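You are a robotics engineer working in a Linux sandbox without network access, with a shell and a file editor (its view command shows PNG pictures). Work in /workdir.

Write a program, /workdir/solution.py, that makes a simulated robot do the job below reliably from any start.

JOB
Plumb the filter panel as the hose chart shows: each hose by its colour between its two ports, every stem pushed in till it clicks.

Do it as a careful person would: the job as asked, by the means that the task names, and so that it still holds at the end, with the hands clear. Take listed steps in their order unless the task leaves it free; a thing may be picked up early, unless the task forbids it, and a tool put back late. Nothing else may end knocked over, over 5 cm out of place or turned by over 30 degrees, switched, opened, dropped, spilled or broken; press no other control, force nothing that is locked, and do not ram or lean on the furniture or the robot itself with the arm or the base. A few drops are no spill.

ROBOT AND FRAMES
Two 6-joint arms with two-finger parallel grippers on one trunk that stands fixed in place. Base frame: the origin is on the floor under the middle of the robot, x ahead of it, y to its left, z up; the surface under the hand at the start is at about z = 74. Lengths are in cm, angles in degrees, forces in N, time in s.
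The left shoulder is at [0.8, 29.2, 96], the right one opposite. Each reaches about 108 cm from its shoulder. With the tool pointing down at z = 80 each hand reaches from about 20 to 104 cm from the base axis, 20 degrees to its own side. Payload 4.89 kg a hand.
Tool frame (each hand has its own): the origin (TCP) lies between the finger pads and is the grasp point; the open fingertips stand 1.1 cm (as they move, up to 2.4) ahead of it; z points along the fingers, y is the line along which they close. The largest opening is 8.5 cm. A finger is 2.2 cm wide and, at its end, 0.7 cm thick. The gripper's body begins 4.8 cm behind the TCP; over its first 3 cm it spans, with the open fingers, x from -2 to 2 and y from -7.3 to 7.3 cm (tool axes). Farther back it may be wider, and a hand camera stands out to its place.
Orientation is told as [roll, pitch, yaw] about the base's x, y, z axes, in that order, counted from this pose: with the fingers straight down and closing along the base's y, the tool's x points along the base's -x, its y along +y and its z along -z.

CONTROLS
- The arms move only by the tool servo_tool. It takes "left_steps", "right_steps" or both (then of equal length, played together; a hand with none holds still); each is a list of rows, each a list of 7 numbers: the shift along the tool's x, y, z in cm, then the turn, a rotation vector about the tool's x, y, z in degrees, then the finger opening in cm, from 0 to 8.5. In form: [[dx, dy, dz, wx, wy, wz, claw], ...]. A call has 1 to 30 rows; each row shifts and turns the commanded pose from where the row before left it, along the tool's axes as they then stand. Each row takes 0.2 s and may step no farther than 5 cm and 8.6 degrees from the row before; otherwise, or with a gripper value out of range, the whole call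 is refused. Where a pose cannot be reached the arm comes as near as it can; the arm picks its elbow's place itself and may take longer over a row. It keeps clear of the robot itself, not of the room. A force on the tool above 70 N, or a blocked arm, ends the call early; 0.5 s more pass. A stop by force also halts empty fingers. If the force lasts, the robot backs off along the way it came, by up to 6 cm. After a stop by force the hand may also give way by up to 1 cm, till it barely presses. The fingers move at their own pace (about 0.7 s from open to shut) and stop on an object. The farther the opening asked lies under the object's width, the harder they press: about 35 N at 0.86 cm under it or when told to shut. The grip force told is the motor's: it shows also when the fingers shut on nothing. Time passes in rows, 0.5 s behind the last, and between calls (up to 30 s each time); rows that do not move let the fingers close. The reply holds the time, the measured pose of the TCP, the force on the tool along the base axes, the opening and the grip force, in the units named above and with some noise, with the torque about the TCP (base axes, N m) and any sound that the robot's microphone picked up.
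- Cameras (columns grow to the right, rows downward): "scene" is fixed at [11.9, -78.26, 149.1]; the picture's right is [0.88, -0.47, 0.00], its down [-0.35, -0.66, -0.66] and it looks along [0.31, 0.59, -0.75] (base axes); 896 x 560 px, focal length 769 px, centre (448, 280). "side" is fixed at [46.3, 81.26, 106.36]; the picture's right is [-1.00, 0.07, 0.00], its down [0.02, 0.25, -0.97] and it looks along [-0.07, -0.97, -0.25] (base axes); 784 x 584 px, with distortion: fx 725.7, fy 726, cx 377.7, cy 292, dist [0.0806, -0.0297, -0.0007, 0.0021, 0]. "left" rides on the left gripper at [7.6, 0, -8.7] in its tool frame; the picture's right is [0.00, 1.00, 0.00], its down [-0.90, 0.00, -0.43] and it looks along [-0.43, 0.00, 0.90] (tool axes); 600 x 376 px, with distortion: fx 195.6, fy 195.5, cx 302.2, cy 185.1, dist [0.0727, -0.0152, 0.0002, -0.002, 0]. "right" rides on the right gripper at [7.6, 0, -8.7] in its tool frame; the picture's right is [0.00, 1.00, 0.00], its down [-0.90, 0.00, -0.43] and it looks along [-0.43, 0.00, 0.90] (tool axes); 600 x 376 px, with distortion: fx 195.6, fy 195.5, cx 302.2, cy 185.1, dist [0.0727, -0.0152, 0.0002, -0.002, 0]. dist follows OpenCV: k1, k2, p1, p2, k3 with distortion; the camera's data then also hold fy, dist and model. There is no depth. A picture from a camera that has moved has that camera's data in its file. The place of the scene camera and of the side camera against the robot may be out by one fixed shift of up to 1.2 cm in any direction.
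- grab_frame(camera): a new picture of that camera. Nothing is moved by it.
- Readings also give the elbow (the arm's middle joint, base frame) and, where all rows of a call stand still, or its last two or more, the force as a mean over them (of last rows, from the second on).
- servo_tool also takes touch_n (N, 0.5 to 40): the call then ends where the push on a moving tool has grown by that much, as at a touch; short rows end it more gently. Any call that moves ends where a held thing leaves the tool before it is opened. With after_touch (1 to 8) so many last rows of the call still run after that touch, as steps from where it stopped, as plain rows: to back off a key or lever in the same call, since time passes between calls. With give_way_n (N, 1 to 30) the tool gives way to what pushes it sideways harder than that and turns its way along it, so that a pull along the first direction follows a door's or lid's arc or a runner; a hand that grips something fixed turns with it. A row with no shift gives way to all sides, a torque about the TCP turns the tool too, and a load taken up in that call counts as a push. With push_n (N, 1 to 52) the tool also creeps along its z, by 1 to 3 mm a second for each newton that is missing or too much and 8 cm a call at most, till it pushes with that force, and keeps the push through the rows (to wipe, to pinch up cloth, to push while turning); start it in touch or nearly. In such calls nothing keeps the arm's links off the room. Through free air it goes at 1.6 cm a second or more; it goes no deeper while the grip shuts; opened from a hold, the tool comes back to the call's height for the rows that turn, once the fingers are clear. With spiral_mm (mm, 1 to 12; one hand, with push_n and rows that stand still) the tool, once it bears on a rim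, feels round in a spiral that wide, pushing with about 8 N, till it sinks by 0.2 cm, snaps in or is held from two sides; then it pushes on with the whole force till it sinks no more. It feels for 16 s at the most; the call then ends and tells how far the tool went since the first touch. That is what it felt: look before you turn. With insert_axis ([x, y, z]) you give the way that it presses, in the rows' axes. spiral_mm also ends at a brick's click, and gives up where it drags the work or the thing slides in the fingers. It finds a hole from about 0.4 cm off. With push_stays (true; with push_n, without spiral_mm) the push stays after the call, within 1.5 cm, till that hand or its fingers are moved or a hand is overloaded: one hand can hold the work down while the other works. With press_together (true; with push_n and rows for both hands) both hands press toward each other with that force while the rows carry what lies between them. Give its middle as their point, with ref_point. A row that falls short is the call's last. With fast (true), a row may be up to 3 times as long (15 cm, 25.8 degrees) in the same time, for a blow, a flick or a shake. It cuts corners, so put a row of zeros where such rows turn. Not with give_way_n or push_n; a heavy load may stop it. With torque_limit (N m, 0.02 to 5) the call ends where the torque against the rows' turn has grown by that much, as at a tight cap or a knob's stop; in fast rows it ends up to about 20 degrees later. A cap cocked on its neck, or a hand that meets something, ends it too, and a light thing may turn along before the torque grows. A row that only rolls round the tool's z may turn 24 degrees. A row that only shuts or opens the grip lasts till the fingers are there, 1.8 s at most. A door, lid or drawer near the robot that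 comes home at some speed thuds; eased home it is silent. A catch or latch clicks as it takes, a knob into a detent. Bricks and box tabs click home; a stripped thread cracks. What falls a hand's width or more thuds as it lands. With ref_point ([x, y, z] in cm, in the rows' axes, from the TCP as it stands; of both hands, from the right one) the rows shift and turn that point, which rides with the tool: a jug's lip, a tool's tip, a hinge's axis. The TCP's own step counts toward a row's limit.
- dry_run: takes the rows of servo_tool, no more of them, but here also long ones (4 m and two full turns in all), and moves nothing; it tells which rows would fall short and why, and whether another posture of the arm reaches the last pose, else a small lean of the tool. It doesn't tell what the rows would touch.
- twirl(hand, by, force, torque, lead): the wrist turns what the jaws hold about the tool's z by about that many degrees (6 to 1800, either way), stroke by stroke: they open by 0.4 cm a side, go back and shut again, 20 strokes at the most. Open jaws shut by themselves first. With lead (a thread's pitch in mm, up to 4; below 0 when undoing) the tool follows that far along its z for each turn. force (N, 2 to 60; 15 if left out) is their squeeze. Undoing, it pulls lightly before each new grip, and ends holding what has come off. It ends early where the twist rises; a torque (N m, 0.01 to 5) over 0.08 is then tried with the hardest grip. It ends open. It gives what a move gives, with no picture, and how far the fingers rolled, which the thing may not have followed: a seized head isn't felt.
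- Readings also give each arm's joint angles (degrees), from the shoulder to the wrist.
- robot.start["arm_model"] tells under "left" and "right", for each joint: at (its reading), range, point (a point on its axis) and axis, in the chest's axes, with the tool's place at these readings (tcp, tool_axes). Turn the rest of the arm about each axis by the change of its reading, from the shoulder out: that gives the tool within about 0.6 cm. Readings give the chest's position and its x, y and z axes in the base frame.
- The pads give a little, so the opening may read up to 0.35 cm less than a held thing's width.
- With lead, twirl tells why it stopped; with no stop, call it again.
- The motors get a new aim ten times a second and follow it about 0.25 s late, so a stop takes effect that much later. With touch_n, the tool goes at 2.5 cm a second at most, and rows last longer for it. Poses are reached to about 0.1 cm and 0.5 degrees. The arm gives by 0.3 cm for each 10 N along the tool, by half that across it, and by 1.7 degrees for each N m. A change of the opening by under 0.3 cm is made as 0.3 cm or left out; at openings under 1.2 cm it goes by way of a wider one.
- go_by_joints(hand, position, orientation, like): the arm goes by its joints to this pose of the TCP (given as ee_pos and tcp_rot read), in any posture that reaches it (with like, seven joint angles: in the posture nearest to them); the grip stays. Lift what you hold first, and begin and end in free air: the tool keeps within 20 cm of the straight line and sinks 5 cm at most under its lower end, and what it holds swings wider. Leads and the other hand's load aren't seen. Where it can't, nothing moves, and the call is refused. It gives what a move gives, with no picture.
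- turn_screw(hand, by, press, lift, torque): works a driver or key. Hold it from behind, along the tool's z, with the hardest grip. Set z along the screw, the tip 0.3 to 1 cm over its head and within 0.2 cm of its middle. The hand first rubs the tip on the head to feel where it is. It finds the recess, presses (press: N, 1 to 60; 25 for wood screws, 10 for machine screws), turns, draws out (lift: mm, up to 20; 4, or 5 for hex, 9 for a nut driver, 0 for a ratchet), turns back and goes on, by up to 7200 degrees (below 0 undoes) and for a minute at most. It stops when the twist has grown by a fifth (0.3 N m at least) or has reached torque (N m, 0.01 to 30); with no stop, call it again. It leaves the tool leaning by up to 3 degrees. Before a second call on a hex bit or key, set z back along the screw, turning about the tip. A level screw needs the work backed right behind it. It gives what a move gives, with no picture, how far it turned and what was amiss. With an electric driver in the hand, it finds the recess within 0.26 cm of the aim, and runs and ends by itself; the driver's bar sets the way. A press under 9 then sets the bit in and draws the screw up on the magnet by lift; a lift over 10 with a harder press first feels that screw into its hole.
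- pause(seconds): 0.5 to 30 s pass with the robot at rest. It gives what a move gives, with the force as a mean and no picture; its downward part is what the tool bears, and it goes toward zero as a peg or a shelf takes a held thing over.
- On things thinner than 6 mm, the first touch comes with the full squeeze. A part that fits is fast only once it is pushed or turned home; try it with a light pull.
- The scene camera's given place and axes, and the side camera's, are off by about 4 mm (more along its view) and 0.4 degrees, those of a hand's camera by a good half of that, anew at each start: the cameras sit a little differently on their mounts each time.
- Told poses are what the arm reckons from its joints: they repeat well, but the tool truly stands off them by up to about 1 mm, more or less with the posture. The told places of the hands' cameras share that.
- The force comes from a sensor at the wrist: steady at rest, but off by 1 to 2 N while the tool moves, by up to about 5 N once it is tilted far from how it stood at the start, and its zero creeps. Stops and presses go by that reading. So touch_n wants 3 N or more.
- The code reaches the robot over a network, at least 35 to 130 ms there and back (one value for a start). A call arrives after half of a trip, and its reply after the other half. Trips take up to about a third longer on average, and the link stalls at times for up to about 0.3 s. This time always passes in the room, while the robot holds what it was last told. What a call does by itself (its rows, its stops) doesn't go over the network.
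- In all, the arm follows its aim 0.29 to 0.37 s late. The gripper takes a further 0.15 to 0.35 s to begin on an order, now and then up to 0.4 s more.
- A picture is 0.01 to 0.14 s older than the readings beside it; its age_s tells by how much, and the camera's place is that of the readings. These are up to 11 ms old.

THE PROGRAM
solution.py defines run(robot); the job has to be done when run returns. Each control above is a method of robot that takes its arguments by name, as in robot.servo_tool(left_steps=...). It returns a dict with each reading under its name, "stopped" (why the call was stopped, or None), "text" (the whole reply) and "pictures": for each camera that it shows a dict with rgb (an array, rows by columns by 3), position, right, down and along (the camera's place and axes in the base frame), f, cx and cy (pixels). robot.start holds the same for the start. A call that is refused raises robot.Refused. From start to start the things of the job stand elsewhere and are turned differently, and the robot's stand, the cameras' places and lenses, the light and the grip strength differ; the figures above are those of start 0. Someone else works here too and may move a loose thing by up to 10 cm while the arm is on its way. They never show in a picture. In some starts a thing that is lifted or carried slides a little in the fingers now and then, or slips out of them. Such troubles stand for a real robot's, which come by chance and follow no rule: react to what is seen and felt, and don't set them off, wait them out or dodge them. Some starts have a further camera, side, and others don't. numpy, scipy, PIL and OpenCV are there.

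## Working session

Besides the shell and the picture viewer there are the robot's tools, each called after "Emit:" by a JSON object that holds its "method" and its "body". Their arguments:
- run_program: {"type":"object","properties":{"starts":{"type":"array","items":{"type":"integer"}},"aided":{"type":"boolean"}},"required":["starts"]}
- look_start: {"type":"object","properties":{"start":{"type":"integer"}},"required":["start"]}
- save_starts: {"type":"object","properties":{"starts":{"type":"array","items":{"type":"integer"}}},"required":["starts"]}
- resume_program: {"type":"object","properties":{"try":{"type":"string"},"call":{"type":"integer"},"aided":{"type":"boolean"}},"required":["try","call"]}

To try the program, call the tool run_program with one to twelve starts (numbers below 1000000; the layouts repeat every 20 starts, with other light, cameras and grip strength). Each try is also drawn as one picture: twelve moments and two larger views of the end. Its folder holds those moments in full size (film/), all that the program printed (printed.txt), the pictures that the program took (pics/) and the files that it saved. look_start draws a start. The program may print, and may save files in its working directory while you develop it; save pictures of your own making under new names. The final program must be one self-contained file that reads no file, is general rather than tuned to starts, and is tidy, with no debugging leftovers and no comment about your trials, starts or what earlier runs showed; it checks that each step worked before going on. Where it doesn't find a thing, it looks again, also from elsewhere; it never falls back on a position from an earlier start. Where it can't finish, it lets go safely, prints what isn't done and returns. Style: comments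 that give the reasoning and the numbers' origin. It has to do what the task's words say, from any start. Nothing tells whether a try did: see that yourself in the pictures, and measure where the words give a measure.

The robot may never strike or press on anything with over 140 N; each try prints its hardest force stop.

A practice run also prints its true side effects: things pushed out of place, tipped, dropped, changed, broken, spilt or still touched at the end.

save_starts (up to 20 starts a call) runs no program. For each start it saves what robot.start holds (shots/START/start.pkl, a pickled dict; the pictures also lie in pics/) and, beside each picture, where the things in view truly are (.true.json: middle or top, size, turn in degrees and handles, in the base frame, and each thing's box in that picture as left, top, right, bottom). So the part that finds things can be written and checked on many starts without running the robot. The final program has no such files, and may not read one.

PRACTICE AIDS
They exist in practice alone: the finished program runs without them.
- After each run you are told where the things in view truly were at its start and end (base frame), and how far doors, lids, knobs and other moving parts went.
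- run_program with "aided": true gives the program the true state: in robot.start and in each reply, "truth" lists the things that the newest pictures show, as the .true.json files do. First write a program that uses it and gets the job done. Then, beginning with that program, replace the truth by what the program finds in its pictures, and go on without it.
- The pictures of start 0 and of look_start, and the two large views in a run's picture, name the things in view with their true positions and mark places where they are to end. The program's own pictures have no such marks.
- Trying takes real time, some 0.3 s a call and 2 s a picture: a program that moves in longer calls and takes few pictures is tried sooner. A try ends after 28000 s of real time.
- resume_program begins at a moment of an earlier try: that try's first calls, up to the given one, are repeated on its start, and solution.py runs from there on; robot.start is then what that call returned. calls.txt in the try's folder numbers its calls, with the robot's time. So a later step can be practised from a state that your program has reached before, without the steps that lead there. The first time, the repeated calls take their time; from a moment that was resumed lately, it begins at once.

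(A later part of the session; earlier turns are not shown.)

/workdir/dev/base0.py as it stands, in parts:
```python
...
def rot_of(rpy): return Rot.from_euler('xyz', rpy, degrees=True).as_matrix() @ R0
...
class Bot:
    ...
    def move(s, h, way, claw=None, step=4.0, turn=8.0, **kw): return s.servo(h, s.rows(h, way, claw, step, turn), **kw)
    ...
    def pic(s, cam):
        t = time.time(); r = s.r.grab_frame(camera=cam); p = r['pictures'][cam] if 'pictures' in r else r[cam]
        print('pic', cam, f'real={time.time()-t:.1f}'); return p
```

```bash
cd /workdir; ls -R runs/002_start0 | head -60; cut -c1-400 runs/002_start0/printed.txt; cat runs/002_start0/calls.txt | cut -c1-200
```

```text
runs/002_start0:
calls.txt
film
film.png
pics
printed.txt
solution.py

runs/002_start0/film:
00_0s.png
01_0s.png
02_5s.png
03_5s.png
04_10s.png
05_10s.png
06_16s.png
07_16s.png
08_17s.png
09_17s.png
10_21s.png
11_21s.png

runs/002_start0/pics:
000_left.json
000_left.png
000_right.json
000_right.png
000_scene.json
000_scene.png
000_side.json
000_side.png
002_left.json
002_left.png
006_left.json
006_left.png
008_left.json
008_left.png
009_side.json
009_side.png
012_side.json
012_side.png
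014_side.json
014_side.png
015_left.json
015_left.png
018_side.json
018_side.png
019_left.json
019_left.png
020_scene.json
020_scene.png
022_side.json
022_side.png
/workdir/runs/002_start0 ['.link', 'solution.py', 'printed.txt', 'pics'] True 2 3.13.15 (main, Aug  5 2026, 12:25:43) [GCC 15.3.0]
['stopped', 'text', 't', 'left_ee_pos', 'left_tcp_rot', 'left_ft_force', 'left_ft_torque', 'left_grip_width', 'left_gripper_force', 'left_joint angles', 'left_elbow', 'right_ee_pos', 'right_tcp_rot', 'right_ft_force', 'right_ft_torque', 'right_grip_width', 'right_gripper_force', 'right_joint angles', 'right_elbow', 'chest position', 'chest axes', 'truth', 'pictures', 'arm_model']
<class 'list'> [{'name': 'red hose', 'centre': [33.3, 30.3, 74.4], 'corners': [[30.9, 23.5, 74.7], [34.9, 23.3, 74.7], [35.4, 35.4, 74.3], [31.6, 35.6, 74.3]], 'top_z': 74.7}, {'name': 'red hose plug', 'centre': [30.8, 21.5, 74.7], 'size': [1.4, 1.4, 4.2], 'yaw': 4.0, 'tilt': 90, 'foot_top_z': [74.0, 75.4]}, {'name': 'red hose plug', 'centre': [34.8, 21.3, 74.7], 'size': [1.4, 1.4, 4.2], 'yaw': 17
left n=12 t=3.2 real=1.4 pos=[52.04, 23.06, 84.48] rot=[-0.3, 55.1, 72.8] F=[1.4, -1.1, -0.7] w=3.24 g=0.0 q=[-15.0, 24.1, 0.0, 116.8, 103.8, 45.9, 42.4] stop=None ['pictures']
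t: 3.2
left_ee_pos: [52.04, 23.06, 84.48]
left_tcp_rot: [-0.3, 55.1, 72.8]
left_ft_force: [1.4, -1.1, -0.7]
left_ft_torque: [-0.01, 0.06, -0.23]
left_grip_width: 3.24
left_gripper_force: 0.0
left_joint angles: [-15.0, 24.1, 0.0, 116.8, 103.8, 45.9, 42.4]
left_elbow: [22.91, 45.82, 134.79]
right_ee_pos: [55.6, -37.88, 102.79]
right_tcp_rot: [0.0, -0.1, 0.0]
right_ft_force: [-0.1, 0.0, -0.1]
right_ft_torque: [0.01, -0.04, -0.01]
right_grip_width: 8.53
right_gripper_force: 0.0
right_joint angles: [-10.9, 0.6, 0.0, 106.5, 107.2, 90.0, -10.9]
right_elbow: [6.61, -41.4, 138.5]
left joints allow a turn about the tool's z of: [210.0, -130.0]
chest position: [0.01, 0.0, 96.02]
chest axes: [[1.0, 0.0001, 0.0], [-0.0001, 1.0, -0.0001], [0.0, 0.0001, 1.0]]
{'stopped': <class 'NoneType'>, 'text': <class 'str'>, 't': <class 'float'>, 'left_ee_pos': <class 'list'>, 'left_tcp_rot': <class 'list'>, 'left_ft_force': <class 'list'>, 'left_ft_torque': <class 'list'>, 'left_grip_width': <class 'float'>, 'left_gripper_force': <class 'float'>, 'left_joint angles': <class 'list'>, 'left_elbow': <class 'list'>, 'right_ee_pos': <class 'list'>, 'right_tcp_rot': <c
{'stopped': <class 'NoneType'>, 'text': <class 'str'>, 'taken': <class 'str'>, 'truth': <class 'list'>, 'pictures': <class 'dict'>} taken
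left n=4 t=5.0 real=0.7 pos=[52.06, 23.04, 77.41] rot=[-0.2, 55.1, 72.7] F=[1.2, -0.3, -0.5] w=3.24 g=0.0 q=[-15.0, 33.1, 0.0, 118.0, 113.9, 45.9, 42.4] stop=None ['pictures']
left n=2 t=6.2 real=0.8 pos=[52.06, 23.04, 76.36] rot=[0.6, 55.0, 73.5] F=[1.4, -0.4, -0.6] w=3.24 g=0.1 q=[-14.9, 34.5, 0.0, 117.9, 115.1, 46.2, 42.8] stop=None ['pictures']
pic left real=0.5
left n=1 t=8.0 real=1.0 pos=[52.05, 23.04, 76.35] rot=[0.6, 54.9, 73.5] F=[1.4, -0.2, -0.7] w=1.43 g=35.0 q=[-14.9, 34.5, 0.0, 117.9, 115.2, 46.2, 42.8] stop=None ['pictures']
pic left real=0.6
pic side real=1.1
left n=6 t=10.4 real=2.2 pos=[52.03, 23.04, 86.46] rot=[-0.3, 54.9, 72.8] F=[1.3, -0.8, -1.7] w=1.43 g=35.2 q=[-15.0, 21.7, 0.0, 116.3, 101.1, 46.0, 42.6] stop=None ['pictures']
pic side real=1.3
[{'name': 'red hose', 'centre': [33.3, 30.3, 74.4], 'corners': [[30.9, 23.5, 74.7], [34.9, 23.3, 74.7], [35.4, 35.4, 74.3], [31.6, 35.6, 74.3]], 'top_z': 74.7}, {'name': 'red hose plug', 'centre': [30.8, 21.5, 74.7], 'size': [1.4, 1.4, 4.2], 'yaw': 4.0, 'tilt': 90, 'foot_top_z': [74.0, 75.4]}, {'name': 'red hose plug', 'centre': [34.8, 21.3, 74.7], 'size': [1.4, 1.4, 4.2], 'yaw': 173.0, 'tilt': 90
left n=8 t=12.9 real=2.7 pos=[52.11, 23.08, 101.42] rot=[-0.4, 54.9, 72.8] F=[1.2, -0.4, -0.8] w=1.43 g=35.1 q=[-15.0, 8.9, 0.0, 106.2, 78.3, 46.0, 42.6] stop=None ['pictures']
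pic side real=1.0
pic left real=0.7
left n=12 t=16.5 real=3.6 pos=[52.15, 23.1, 101.47] rot=[0.3, -34.8, 72.7] F=[-1.0, 0.1, 1.5] w=1.43 g=35.0 q=[22.6, 7.5, 0.0, 106.7, 110.1, 124.6, 96.8] stop=None ['pictures']
pic side real=1.3
pic left real=0.7
pic scene real=0.8
[{'name': 'red hose', 'centre': [33.3, 30.3, 74.4], 'corners': [[30.9, 23.5, 74.7], [34.9, 23.3, 74.7], [35.4, 35.4, 74.3], [31.6, 35.6, 74.3]], 'top_z': 74.7}, {'name': 'red hose plug', 'centre': [30.8, 21.5, 74.7], 'size': [1.4, 1.4, 4.2], 'yaw': 4.0, 'tilt': 90, 'foot_top_z': [74.0, 75.4]}, {'name': 'red hose plug', 'centre': [34.8, 21.3, 74.7], 'size': [1.4, 1.4, 4.2], 'yaw': 173.0, 'tilt': 90
pause 2.178892135620117
pic side real=1.0
1 3.2 s servo_tool
2 3.4 s grab_frame
3 5.0 s servo_tool
4 6.2 s servo_tool
5 6.4 s grab_frame
6 8.0 s servo_tool
7 8.2 s grab_frame
8 8.3 s grab_frame
9 10.4 s servo_tool
10 10.5 s grab_frame
11 12.9 s servo_tool
12 13.1 s grab_frame
13 13.2 s grab_frame
14 16.5 s servo_tool
15 16.6 s grab_frame
16 16.8 s grab_frame
17 16.9 s grab_frame
18 20.6 s pause
19 20.7 s grab_frame
```

View /workdir/runs/002_start0/film.png

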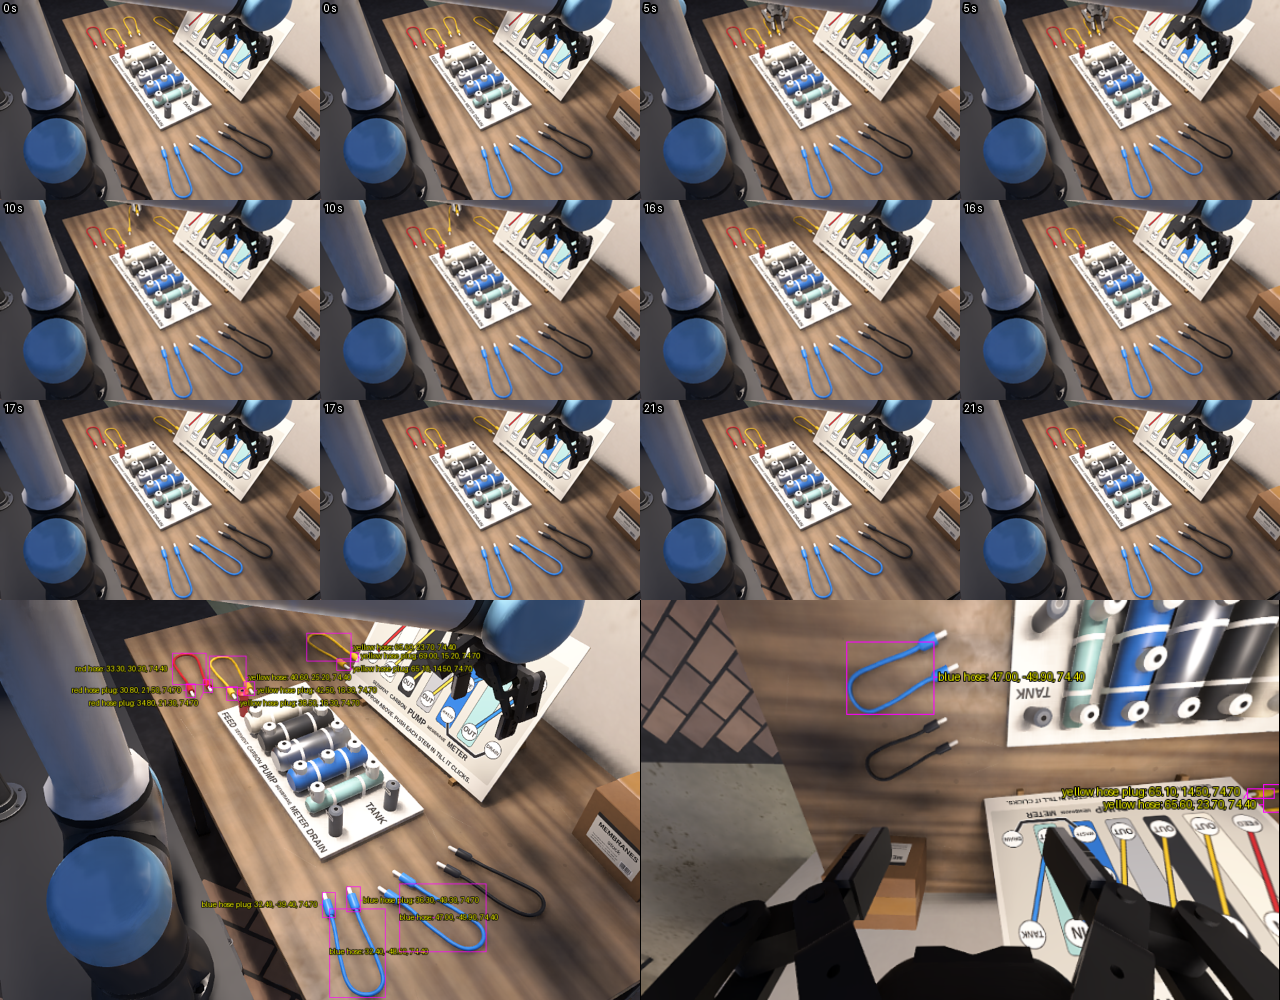

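```bash
cd /workdir; cat > dev/mont.py <<'EOF'
import sys, cv2, numpy as np, os
def mont(files, out, cols=3, w=600, labels=None):
    ims=[]
    for i,f in enumerate(files):
        im=cv2.imread(f) if isinstance(f,str) else f
        im=cv2.resize(im,(w,int(im.shape[0]*w/im.shape[1])),interpolation=cv2.INTER_AREA if im.shape[1]>w else cv2.INTER_CUBIC)
        lab=labels[i] if labels else (os.path.basename(f) if isinstance(f,str) else '')
        cv2.putText(im,lab,(4,14),0,0.5,(0,0,0),3); cv2.putText(im,lab,(4,14),0,0.5,(0,255,0),1)
        ims.append(im)
    rows=[]
    for i in range(0,len(ims),cols):
        r=ims[i:i+cols]; H=max(x.shape[0] for x in r)
        r=[np.pad(x,((0,H-x.shape[0]),(0,0),(0,0))) for x in r]+[np.zeros((H,w,3),np.uint8)]*(cols-len(r))
        rows.append(np.hstack(r))
    cv2.imwrite(out,np.vstack(rows))
if __name__=='__main__':
    mont(sys.argv[4:],sys.argv[1],int(sys.argv[2]),int(sys.argv[3]))
EOF
cd runs/002_start0/pics; python3 /workdir/dev/mont.py /workdir/v/a.png 3 600 002_left.png 006_left.png 008_left.png 009_side.png 012_side.png 014_side.png 015_left.png 019_left.png 022_side.png
```

```text
(no output)
```

View /workdir/v/a.png

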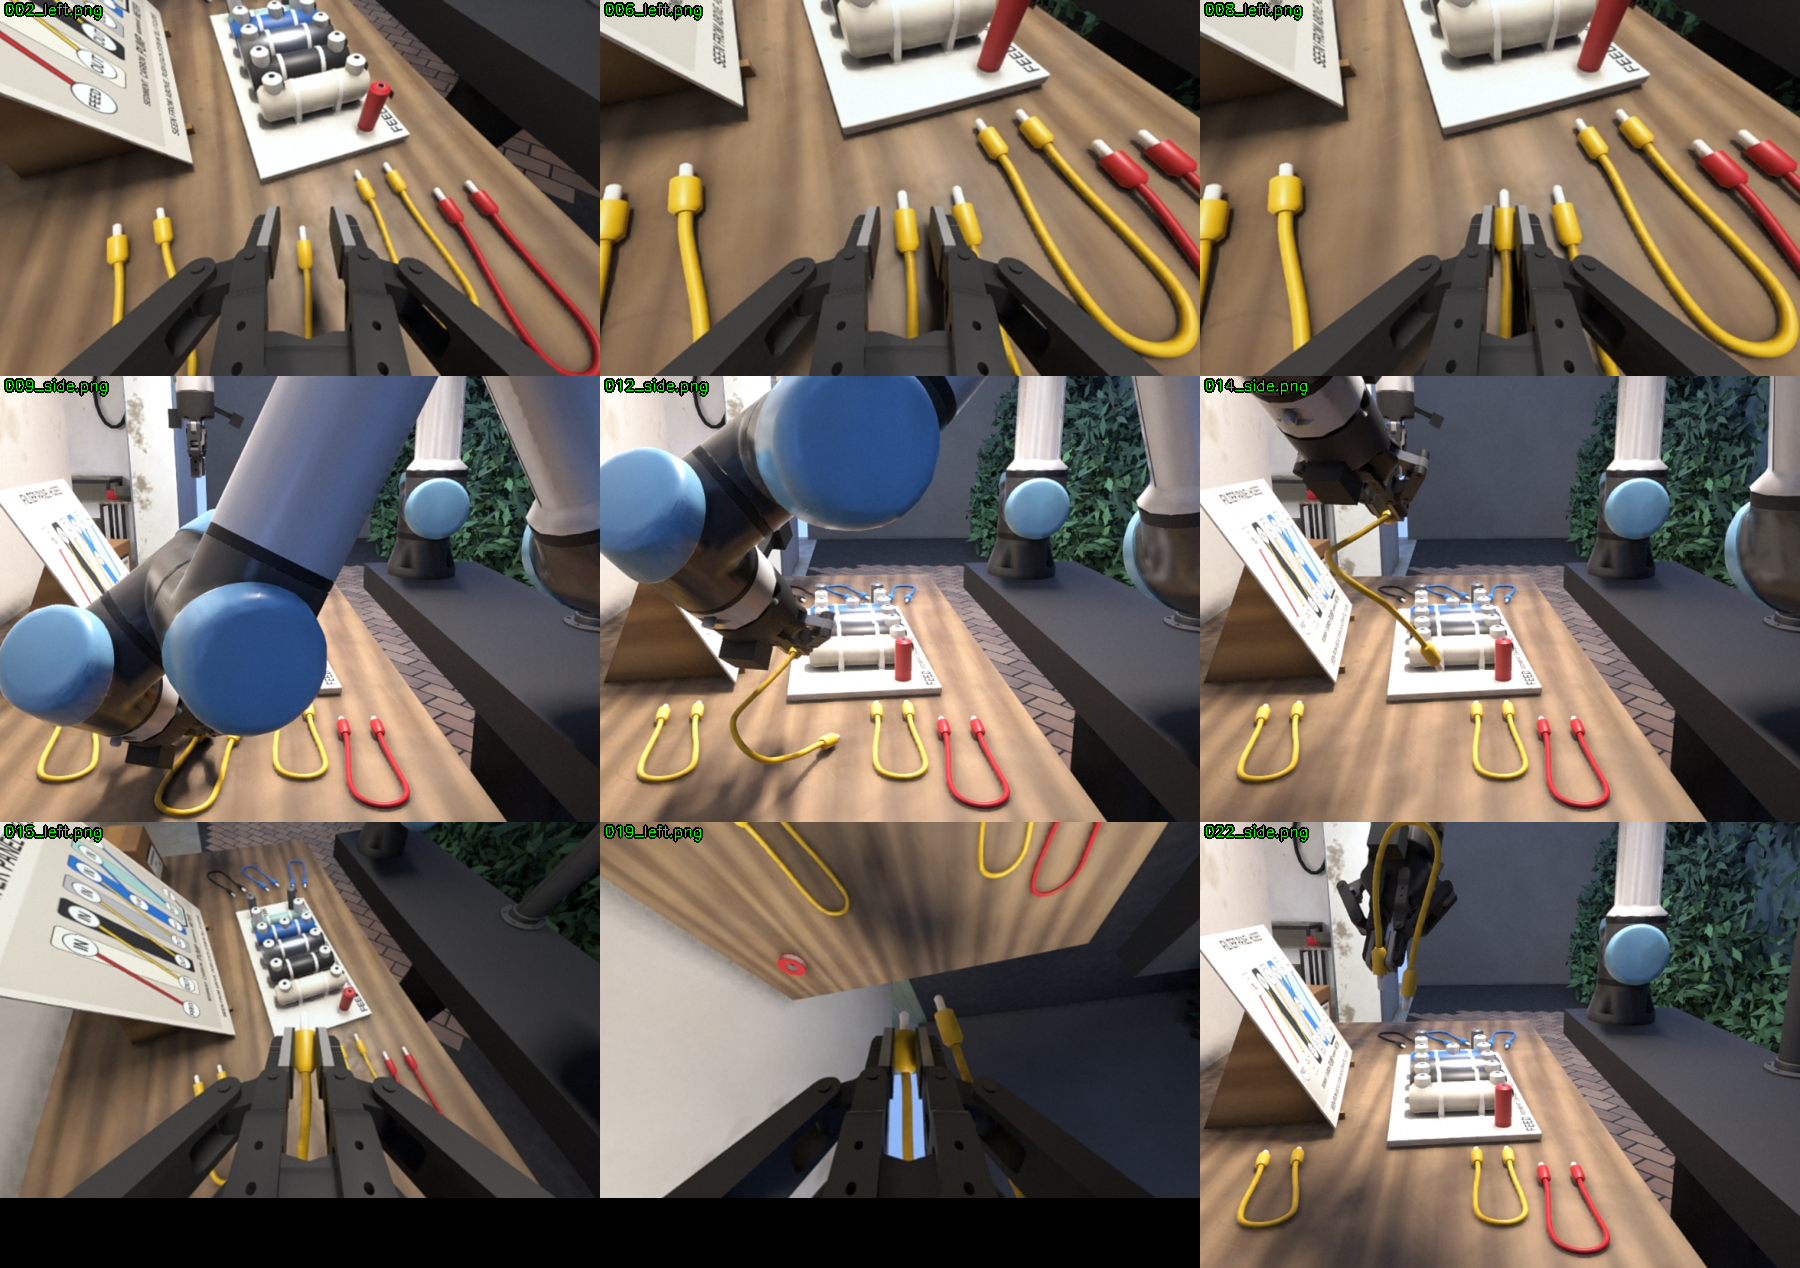

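```bash
cd /workdir/dev && cat > e2.py <<'EOF'
def run(robot):
    b = Bot(robot); S = {}
    def snap(n, cam):
        S[n] = b.pic(cam)
    b.move('left', [([50, 35, 108], rot_of([0, 0, 0]))])
    k = 0
    for (x, y, z, pitch, yaw) in [(52, -14, 98, 20, 0), (52, -25, 92, 20, 0), (52, -14, 92, 20, 0), (52, -3, 92, 20, 0), (52, 4, 92, 20, 0), (45, -3, 88, 0, 0), (45, -14, 88, 0, 0), (45, -25, 88, 0, 0), (40, -20, 84, -30, 0), (40, -5, 84, -30, 0)]:
        b.move('right', [([x, y, z], rot_of([0, pitch, yaw]))]); snap(f'r{k}', 'right'); k += 1
    # the hands look at each other
    b.move('right', [([48, -12, 100], rot_of([0, 0, 0]))])
    b.move('left', [([48, 15, 100], rot_of([0, -50, -90]))]); snap('g0', 'left'); snap('gs', 'side')
    b.move('right', [([48, -12, 100], rot_of([0, 0, 90]))]); snap('g1', 'left'); snap('gs1', 'side')
    pickle.dump(S, open('S.pkl', 'wb'))
EOF
cat base0.py e2.py > ../solution.py
```

```text
(no output)
```

Emit:
{"method": "run_program", "body": {"starts": [0]}}

```text
start 0: the program ran to its end; ended at 29 s after 28 calls; force stops 0; side effects: none; picture: runs/003_start0/film.png
truly, at the start (base frame, cm): red hose middle [33.3, 30.3, 74.4]; red hose plug middle [30.8, 21.5, 74.7], turned 4.0 degrees; red hose plug middle [34.8, 21.3, 74.7], turned 173.0 degrees; yellow hose middle [40.6, 25.2, 74.4]; yellow hose plug middle [38.5, 16.3, 74.7], turned 5.0 degrees; yellow hose plug middle [42.5, 16.3, 74.7], turned 174.0 degrees; yellow hose middle [51.3, 30.3, 74.4]; yellow hose plug middle [47.6, 22.0, 74.7], turned -5.0 degrees; yellow hose plug middle [51.5, 21.2, 74.7], turned 163.0 degrees; yellow hose middle [65.6, 23.7, 74.4]; yellow hose plug middle [65.1, 14.5, 74.7], turned 15.0 degrees; yellow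 hose plug middle [69.0, 15.2, 74.7], turned -176.0 degrees; blue hose middle [32.4, -48.6, 74.4]; blue hose plug middle [32.4, -39.4, 74.7], turned 7.0 degrees; blue hose plug middle [36.3, -40.3, 74.7], turned 139.0 degrees; blue hose middle [47.0, -49.9, 74.4]
truly, at the end (base frame, cm): red hose middle [33.3, 30.3, 74.4]; red hose plug middle [30.8, 21.5, 74.7], turned 4.0 degrees; red hose plug middle [34.8, 21.3, 74.7], turned 173.0 degrees; yellow hose middle [40.6, 25.2, 74.4]; yellow hose plug middle [38.5, 16.3, 74.7], turned 5.0 degrees; yellow hose plug middle [42.5, 16.3, 74.7], turned 174.0 degrees; yellow hose middle [51.3, 30.3, 74.4]; yellow hose plug middle [47.6, 22.0, 74.7], turned -5.0 degrees; yellow hose plug middle [51.5, 21.2, 74.7], turned 163.0 degrees; yellow hose middle [65.6, 23.7, 74.4]; yellow hose plug middle [65.1, 14.5, 74.7], turned 15.0 degrees; yellow hose plug middle [69.0, 15.2, 74.7], turned -176.0 degrees; blue hose middle [32.4, -48.6, 74.4]; blue hose plug middle [32.4, -39.4, 74.7], turned 7.0 degrees; blue hose plug middle [36.3, -40.3, 74.7], turned 139.0 degrees; blue hose middle [47.0, -49.9, 74.4]
5, -14.03, 98.0] rot=[-0.2, 19.9, 0.1] F=[1.0, -1.5, 0.9] w=8.53 g=0.0 q=[14.7, 17.7, 0.0, 90.8, 89.1, 85.3, 13.7] stop=None ['pictures']
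pic right real=0.7
right n=4 t=6.4 real=0.8 pos=[52.02, -25.02, 91.93] rot=[0.3, 20.1, 0.2] F=[0.9, -0.7, 0.9] w=8.53 g=0.0 q=[3.6, 15.7, 0.0, 103.0, 98.6, 88.5, 3.2] stop=None ['pictures']
pic right real=0.8
right n=3 t=8.0 real=0.7 pos=[52.03, -13.95, 92.04] rot=[-0.1, 20.1, -0.4] F=[1.0, -1.7, 1.1] w=8.53 g=0.1 q=[14.6, 20.9, 0.0, 95.7, 97.2, 85.0, 14.1] stop=None ['pictures']
pic right real=0.6
right n=3 t=9.6 real=0.7 pos=[51.95, -3.06, 91.99] rot=[-0.3, 20.2, 0.1] F=[0.9, -1.5, 0.7] w=8.53 g=0.1 q=[24.2, 28.2, 0.0, 85.2, 94.8, 82.1, 22.8] stop=None ['pictures']
pic right real=0.5
right n=2 t=11.0 real=0.6 pos=[51.98, 4.01, 91.96] rot=[0.2, 19.9, 0.2] F=[1.1, -1.6, 0.8] w=8.53 g=0.0 q=[29.4, 33.6, 0.0, 76.8, 92.9, 80.2, 27.7] stop=None ['pictures']
pic right real=0.6
right n=3 t=12.7 real=0.7 pos=[45.02, -2.99, 88.08] rot=[0.1, 0.0, -0.1] F=[0.3, 0.6, 0.3] w=8.53 g=0.0 q=[30.9, 17.4, 0.0, 110.8, 128.3, 90.0, 31.0] stop=None ['pictures']
pic right real=0.8
right n=3 t=14.3 real=0.6 pos=[44.99, -13.98, 87.95] rot=[0.2, -0.1, -0.1] F=[-0.3, -0.1, 0.1] w=8.53 g=0.0 q=[19.4, 8.9, 0.0, 122.4, 131.4, 89.8, 19.5] stop=None ['pictures']
pic right real=0.5
right n=3 t=15.9 real=0.7 pos=[44.95, -25.03, 87.99] rot=[0.2, -0.1, -0.1] F=[-0.2, -0.1, 0.0] w=8.53 g=0.0 q=[5.0, 1.6, 0.0, 130.6, 132.3, 89.8, 5.1] stop=None ['pictures']
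pic right real=0.5
right n=4 t=17.7 real=0.8 pos=[40.02, -19.98, 83.98] rot=[-0.7, -29.8, 0.3] F=[-1.9, 1.1, -0.6] w=8.53 g=0.0 q=[20.0, 10.8, 0.0, 152.2, 191.2, 100.3, 17.3] stop=None ['pictures']
pic right real=1.0
right n=4 t=19.4 real=0.9 pos=[39.94, -5.06, 84.12] rot=[0.1, -30.0, 0.1] F=[-2.2, 1.4, -1.0] w=8.53 g=0.0 q=[41.2, 19.2, 0.0, 134.2, 176.9, 109.1, 37.0] stop=None ['pictures']
pic right real=0.5
right n=5 t=21.4 real=0.8 pos=[47.88, -12.06, 99.97] rot=[0.2, -0.2, 0.0] F=[-0.3, -0.1, -0.2] w=8.53 g=0.0 q=[20.4, 4.1, 0.0, 107.3, 111.6, 89.9, 20.4] stop=None ['pictures']
left n=13 t=24.9 real=1.5 pos=[47.99, 15.0, 99.98] rot=[-0.2, -49.9, -89.6] F=[1.3, 0.3, -0.3] w=8.53 g=0.0 q=[-6.8, -2.8, 0.0, 126.1, 115.5, 40.6, -100.0] stop=None ['pictures']
pic left real=1.0
pic side real=1.0
right n=12 t=28.4 real=1.4 pos=[48.1, -11.95, 99.99] rot=[0.2, -0.4, 90.0] F=[-0.7, -0.4, -0.1] w=8.53 g=0.0 q=[20.3, 4.5, 0.0, 106.7, 111.2, 89.6, -69.6] stop=None ['pictures']
pic left real=0.7
pic side real=0.8
```

```bash
cd /workdir/runs/003_start0/pics; ls *.png | tr '\n' ' '; python3 /workdir/dev/mont.py /workdir/v/a.png 3 600 $(ls *_right.png | tail -n +2) $(ls *_left.png | tail -n +2)
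```

```text
000_left.png 000_right.png 000_scene.png 000_side.png 003_right.png 006_right.png 008_right.png 010_right.png 012_right.png 015_right.png 017_right.png 019_right.png 021_right.png 024_right.png 028_left.png 029_side.png 031_left.png 032_side.png 
```

View /workdir/v/a.png

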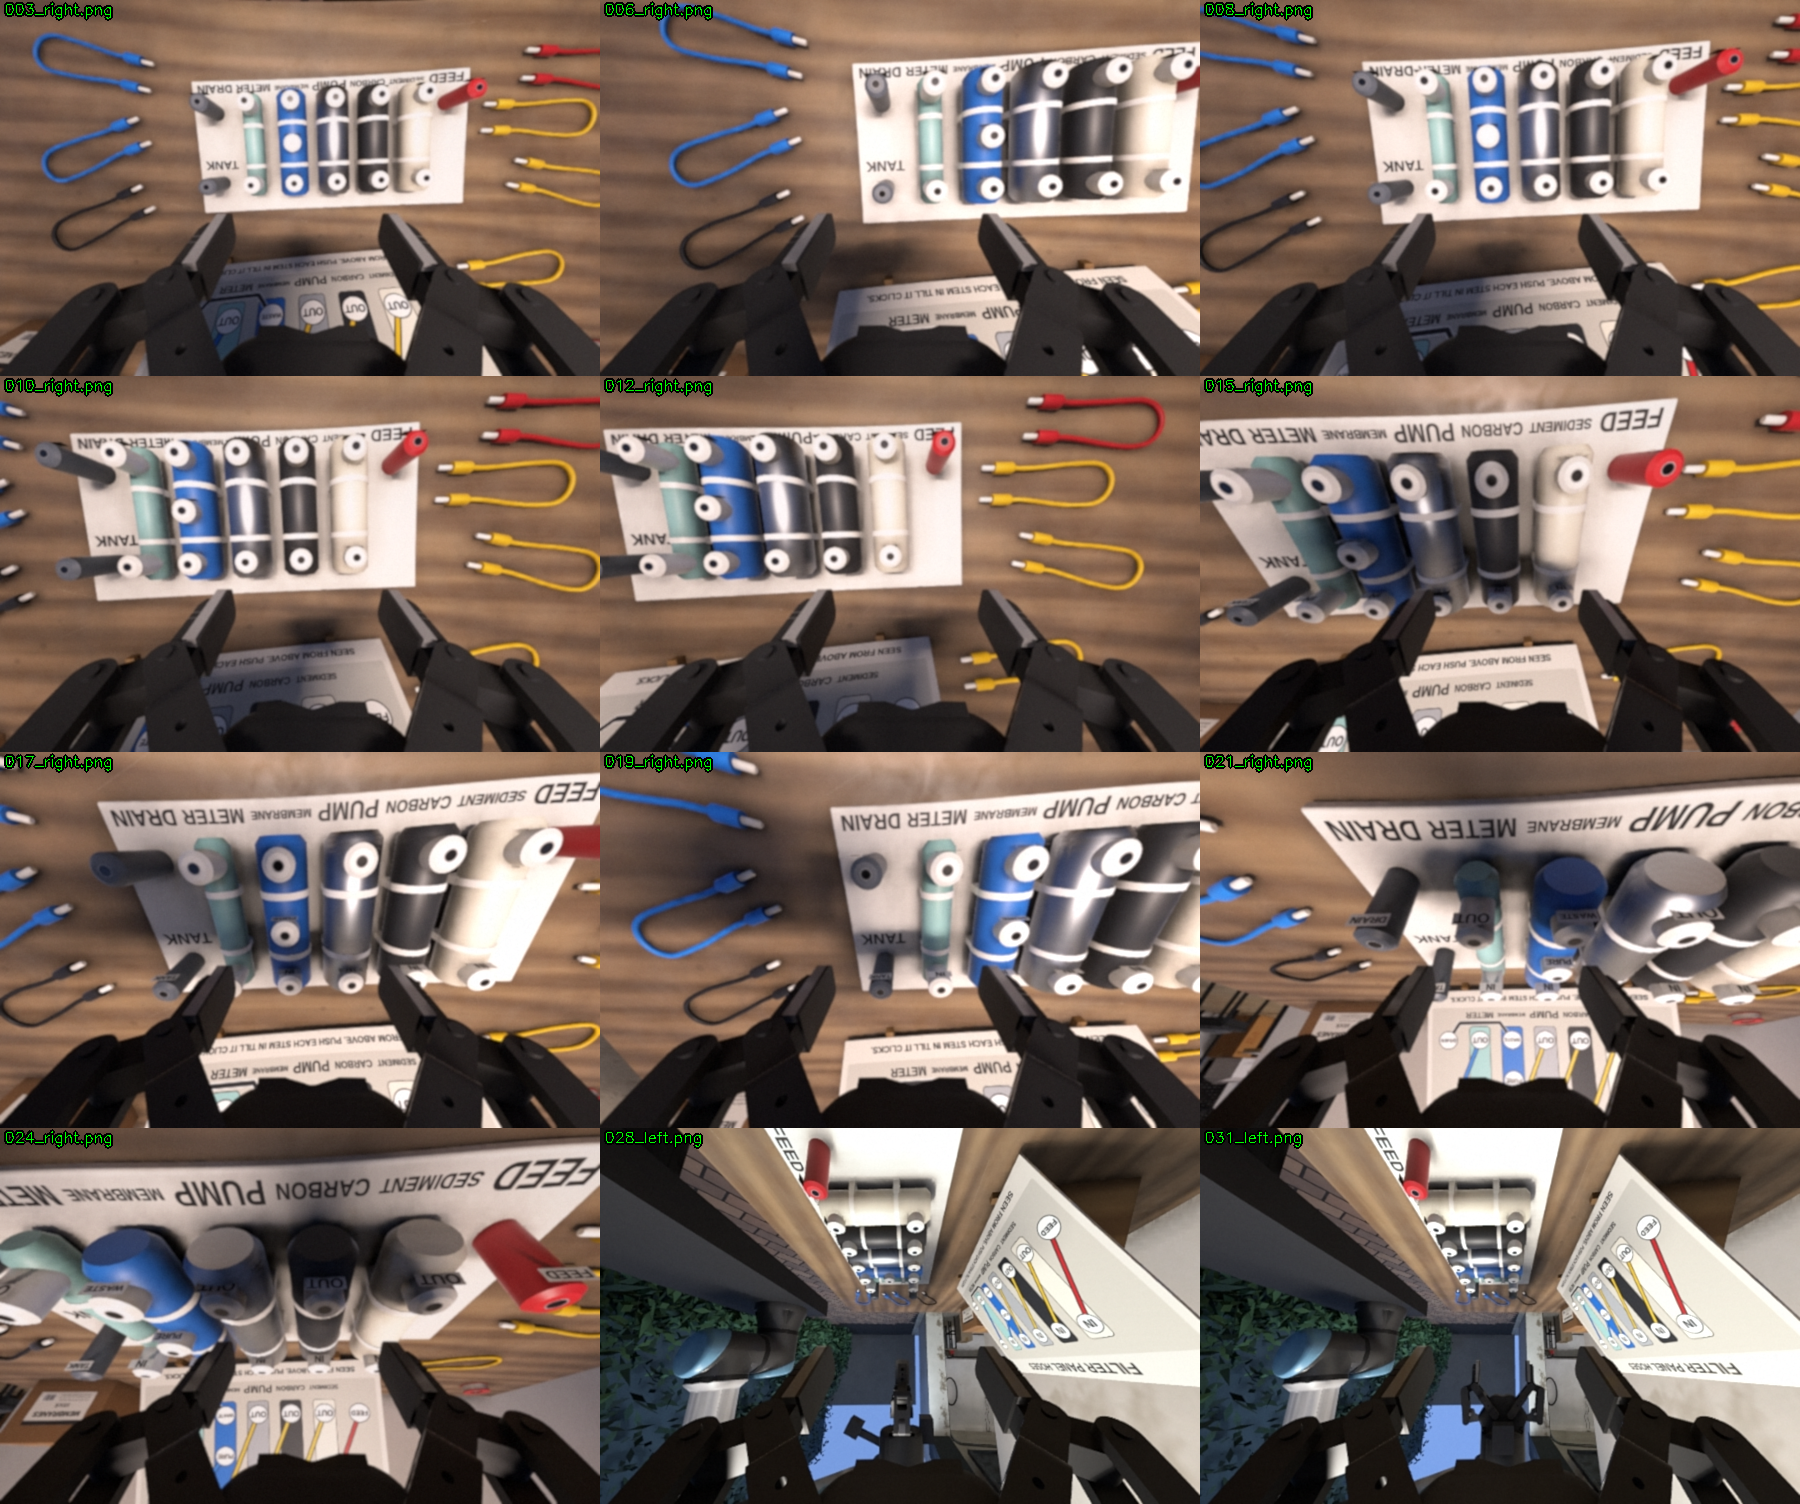

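```bash
cd /workdir/dev && cat > vis0.py <<'EOF'
import numpy as np, cv2, pickle, json
from scipy.spatial.transform import Rotation as Rot
class Cam:
    def __init__(s, p):
        s.rgb = p.get('rgb'); s.c = np.array(p['position'], float)
        M = np.array([p['right'], p['down'], p['along']], float); u, _, vt = np.linalg.svd(M); s.M = u @ vt
        s.K = np.array([[p['f'], 0, p['cx']], [0, p.get('fy', p['f']), p['cy']], [0, 0, 1.]]); s.d = np.array(p.get('dist', np.zeros(5)), float)
    def px(s, P):
        P = np.asarray(P, float); q = (P - s.c) @ s.M.T; x = q[..., 0] / q[..., 2]; y = q[..., 1] / q[..., 2]; r = x * x + y * y
        k1, k2, p1, p2, k3 = s.d; g = 1 + r * (k1 + r * (k2 + r * k3))
        return np.stack([(x * g + 2 * p1 * x * y + p2 * (r + 2 * x * x)) * s.K[0, 0] + s.K[0, 2], (y * g + p1 * (r + 2 * y * y) + 2 * p2 * x * y) * s.K[1, 1] + s.K[1, 2]], -1)
    def ray(s, uv):
        uv = np.asarray(uv, float); n = cv2.undistortPointsIter(uv.reshape(-1, 1, 2), s.K, s.d, None, None, (3, 40, 1e-6)).reshape(-1, 2)
        d = np.c_[n, np.ones(len(n))] @ s.M; return (d / np.linalg.norm(d, axis=1)[:, None]).reshape(uv.shape[:-1] + (3,))
    def on(s, uv, z):
        d = s.ray(uv); return s.c + d * ((z - s.c[2]) / d[..., 2:3])
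def load(f):
    p = json.load(open(f.replace('.png', '.json'))); p['rgb'] = cv2.imread(f)[..., ::-1].copy(); return Cam(p)
def ortho(cam, z, x0, x1, y0, y1, res):
    X, Y = np.meshgrid(np.arange(x1, x0, -res), np.arange(y1, y0, -res), indexing='ij')
    uv = cam.px(np.stack([X, Y, np.full_like(X, z)], -1)).astype(np.float32)
    return cv2.remap(cam.rgb, uv[..., 0], uv[..., 1], cv2.INTER_CUBIC), X, Y
EOF
cat > t1.py <<'EOF'
from vis0 import *
from scipy.optimize import least_squares
S=pickle.load(open('/workdir/runs/003_start0/S.pkl','rb'))
C=[Cam(S[f'r{i}']) for i in range(8)]
# rough from picture 008 (r2) and 010 (r3)
a=np.array([(522,59),(436,66),(458,180),(405,70),(402,183),(343,75),(345,185),(286,79),(287,137),(290,188),(228,83),(237,190),(165,82),(179,192)],float); a[0]=(535,59)
b=np.array([(420,64),(356,68),(356,181),(296,73),(300,184),(238,75),(245,185),(181,76),(186,135),(190,188),(113,77),(130,190),(46,77),(67,193)],float)
def tri(cs,uvs):
    A=np.zeros((3,3));B=np.zeros(3)
    for c,uv in zip(cs,uvs):
        d=c.ray(uv);P=np.eye(3)-np.outer(d,d);A+=P;B+=P@c.c
    return np.linalg.solve(A,B)
P=np.array([tri([C[2],C[3]],[u,v]) for u,v in zip(a,b)]); print(P.round(2))
P[:,2]=np.median(P[:,2])
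P=np.array([C[3].on(v,P[0,2]) for v in b])
def dot(c,X):
    uv=c.px(X)
    if not(8<uv[0]<592 and 8<uv[1]<215): return None
    r=0.05; im,XX,YY=ortho(c,X[2],X[0]-1.0,X[0]+1.0,X[1]-1.0,X[1]+1.0,r)
    g=im.astype(np.float32).mean(2); g=np.log(g+10)
    d=cv2.GaussianBlur(g,(0,0),6)-cv2.GaussianBlur(g,(0,0),4)
    d[np.hypot(XX-X[0],YY-X[1])>0.55]=0
    i=np.unravel_index(d.argmax(),d.shape)
    if d[i]<0.04: return None
    w=np.clip(d-0.7*d[i],0,None)
    return c.px([ (w*XX).sum()/w.sum(),(w*YY).sum()/w.sum(),X[2]])
for it in range(3):
    obs=[(i,j,dot(c,X)) for i,c in enumerate(C) for j,X in enumerate(P)]; obs=[o for o in obs if o[2] is not None]
    def res(x):
        Q=x[8:].reshape(-1,3); out=[]
        for i,j,uv in obs:
            c=Cam(S[f'r{i}']); c.c=c.c+x[:3]@c.M; c.M=Rot.from_rotvec(x[3:6]).as_matrix()@c.M
            out+=list(c.px(Q[j])+x[6:8]-uv)
        return np.r_[out,x[:3]/0.2*0.3,x[3:6]/0.004*0.3,x[6:8]/0.5*0.3]
    r=least_squares(res,np.r_[np.zeros(8),P.ravel()],loss='soft_l1',f_scale=0.4); P=r.x[8:].reshape(-1,3)
    print(len(obs),r.x[:8].round(3),np.degrees(r.x[3:6]).round(2),np.median(np.abs(r.fun)))
print(P.round(2))
near=P[[1,3,5,7,10]];far=P[[2,4,6,9,11]]
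ex=(far-near).mean(0);ex[2]=0;ex/=np.linalg.norm(ex);ey=np.cross([0,0,1],ex);o=(P[5]+P[6])/2
print(o,np.degrees(np.arctan2(ex[1],ex[0])));print(np.c_[(P-o)@ex,(P-o)@ey,P[:,2]].round(2))
EOF
python3 t1.py
```

```text
[[ 37.73   8.51  81.6 ]
 [ 34.4    4.2   73.85]
 [ 49.39   2.86  80.97]
 [ 38.45  -3.77  81.83]
 [ 49.65  -3.37  81.71]
 [ 38.47  -9.73  81.22]
 [ 49.82  -9.35  81.49]
 [ 38.59 -15.66  80.79]
 [ 44.51 -15.67  80.7 ]
 [ 50.19 -15.39  81.05]
 [ 39.39 -21.4   81.81]
 [ 50.33 -21.08  81.59]
 [ 39.51 -27.46  81.82]
 [ 50.57 -27.14  81.56]]
84 [-0.013  0.112  0.428  0.007  0.     0.003  0.057 -0.184] [0.38 0.02 0.17] 0.06101164783519053
84 [ 0.058 -0.069  0.461  0.004 -0.     0.002 -0.056 -0.673] [ 0.24 -0.02  0.13] 0.1368885673637692
82 [ 0.05  -0.076  0.367  0.005  0.001  0.003 -0.184 -0.506] [0.31 0.04 0.15] 0.14593901111746277
[[ 37.89   8.29  81.14]
 [ 38.19   2.25  81.16]
 [ 49.42   2.79  81.25]
 [ 38.49  -3.78  81.27]
 [ 49.7   -3.25  81.35]
 [ 38.77  -9.78  81.27]
 [ 49.98  -9.24  81.38]
 [ 39.06 -15.75  81.24]
 [ 44.65 -15.5   81.29]
 [ 50.27 -15.23  81.36]
 [ 39.36 -21.75  81.21]
 [ 50.57 -21.25  81.28]
 [ 39.63 -27.76  81.26]
 [ 50.85 -27.27  81.25]]
[44.37667572 -9.51084998 81.32295548] 2.6744317591803006
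[[ -5.65  18.08  81.14]
 [ -5.63  12.04  81.16]
 [  5.61  12.05  81.25]
 [ -5.61   6.    81.27]
 [  5.61   6.01  81.35]
 [ -5.61  -0.    81.27]
 [  5.61   0.    81.38]
 [ -5.6   -5.98  81.24]
 [ -0.    -5.99  81.29]
 [  5.62  -5.99  81.36]
 [ -5.59 -11.99  81.21]
 [  5.64 -12.01  81.28]
 [ -5.59 -18.01  81.26]
 [  5.64 -18.05  81.25]]
```

```bash
cd /workdir/dev && cat > t2.py <<'EOF'
from vis0 import *
import pickle
# draw the hand of several starts in its own x-z plane from level views
out=[]
for s,cam,h in [(19,'scene','right'),(17,'scene','right'),(4,'scene','right'),(9,'scene','left')]:
    d=pickle.load(open(f'/workdir/shots/{s}/start.pkl','rb')); c=Cam(d['pictures'][cam]); p=np.array(d[h+'_ee_pos'])
    r=0.05
    Z,X=np.meshgrid(np.arange(22,-4,-r),np.arange(-11,11,r),indexing='ij')
    uv=c.px(p+np.stack([-X,0*X,Z],-1)).astype(np.float32)
    im=cv2.remap(c.rgb,uv[...,0],uv[...,1],cv2.INTER_CUBIC); im=(255*(im/255.)**0.5).astype(np.uint8)
    for x in range(-10,11,2): cv2.line(im,(int((x+11)/r),0),(int((x+11)/r),999),(0,255,0) if x==0 else (0,120,120),1)
    for z in range(-4,22,2): cv2.line(im,(0,int((22-z)/r)),(999,int((22-z)/r)),(0,255,0) if z==0 else (0,120,120),1)
    out.append(im); print(c.c-p)
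cv2.imwrite('/workdir/v/a.png',np.hstack(out)[...,::-1])
S=pickle.load(open('/workdir/runs/003_start0/S.pkl','rb'))
EOF
python3 t2.py
```

```text
[-45.11 107.51   5.89]
[-19.11 112.09   8.67]
[-54.39 102.35  12.97]
[ -25.57 -112.21   10.9 ]
```

View /workdir/v/a.png

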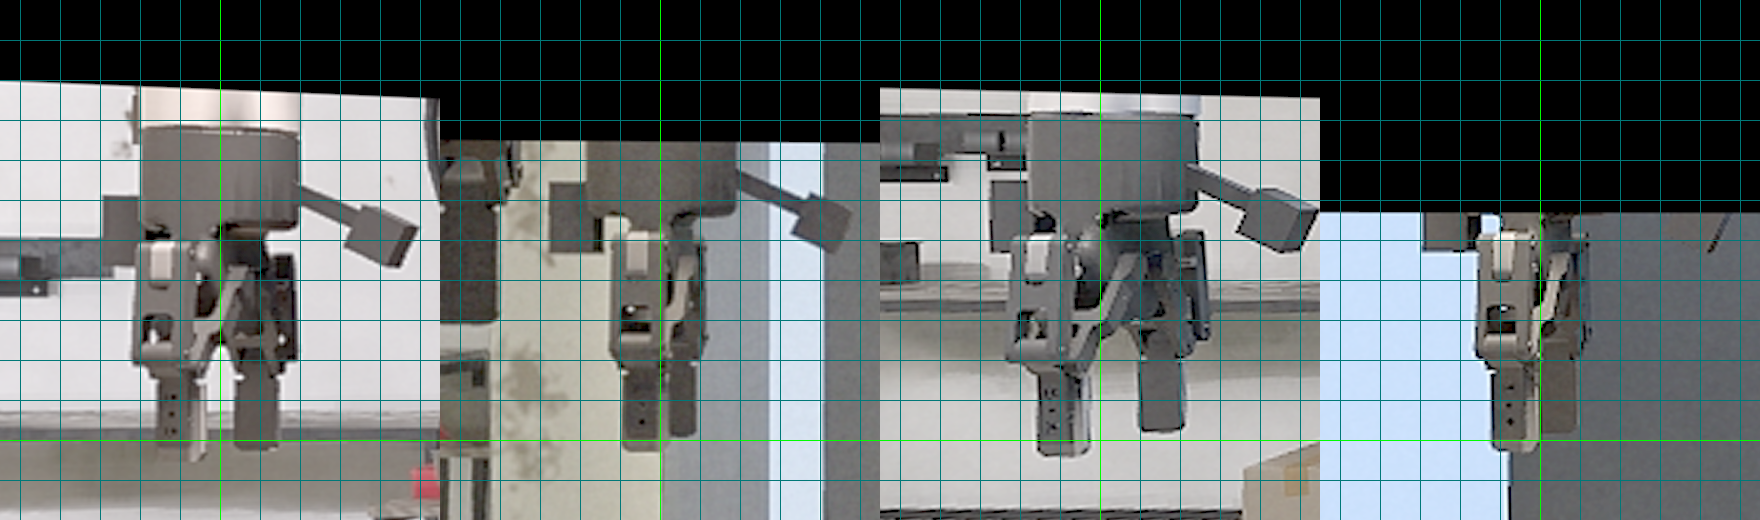

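```bash
cd /workdir/dev && cat > t3.py <<'EOF'
from vis0 import *
out=[]
for f,cen in [('/workdir/runs/002_start0/pics/006_left.png',(51.5,21.2)),('/workdir/runs/002_start0/pics/006_left.png',(42.5,16.3)),('/workdir/runs/003_start0/pics/012_right.png',(42.5,16.3)),('/workdir/runs/002_start0/pics/000_side.png',(42.5,16.3))]:
    c=load(f); r=0.02
    im,X,Y=ortho(c,74.7,cen[0]-3,cen[0]+3,cen[1]-4,cen[1]+4,r)
    for k in range(-4,5): cv2.line(im,(int((k+4)/r),0),(int((k+4)/r),15),(0,255,0),1)
    cv2.circle(im,(200,150),2,(0,0,255),-1)
    out.append(im)
a=np.hstack(out)
im=cv2.imread('/workdir/shots/17/pics/000_scene.png')[...,::-1]
b=cv2.resize(im[290:470,170:570],None,fx=4,fy=4,interpolation=cv2.INTER_CUBIC)
cv2.imwrite('/workdir/v/a.png',np.vstack([a,b])[...,::-1])
EOF
python3 t3.py
```

```text
(no output)
```

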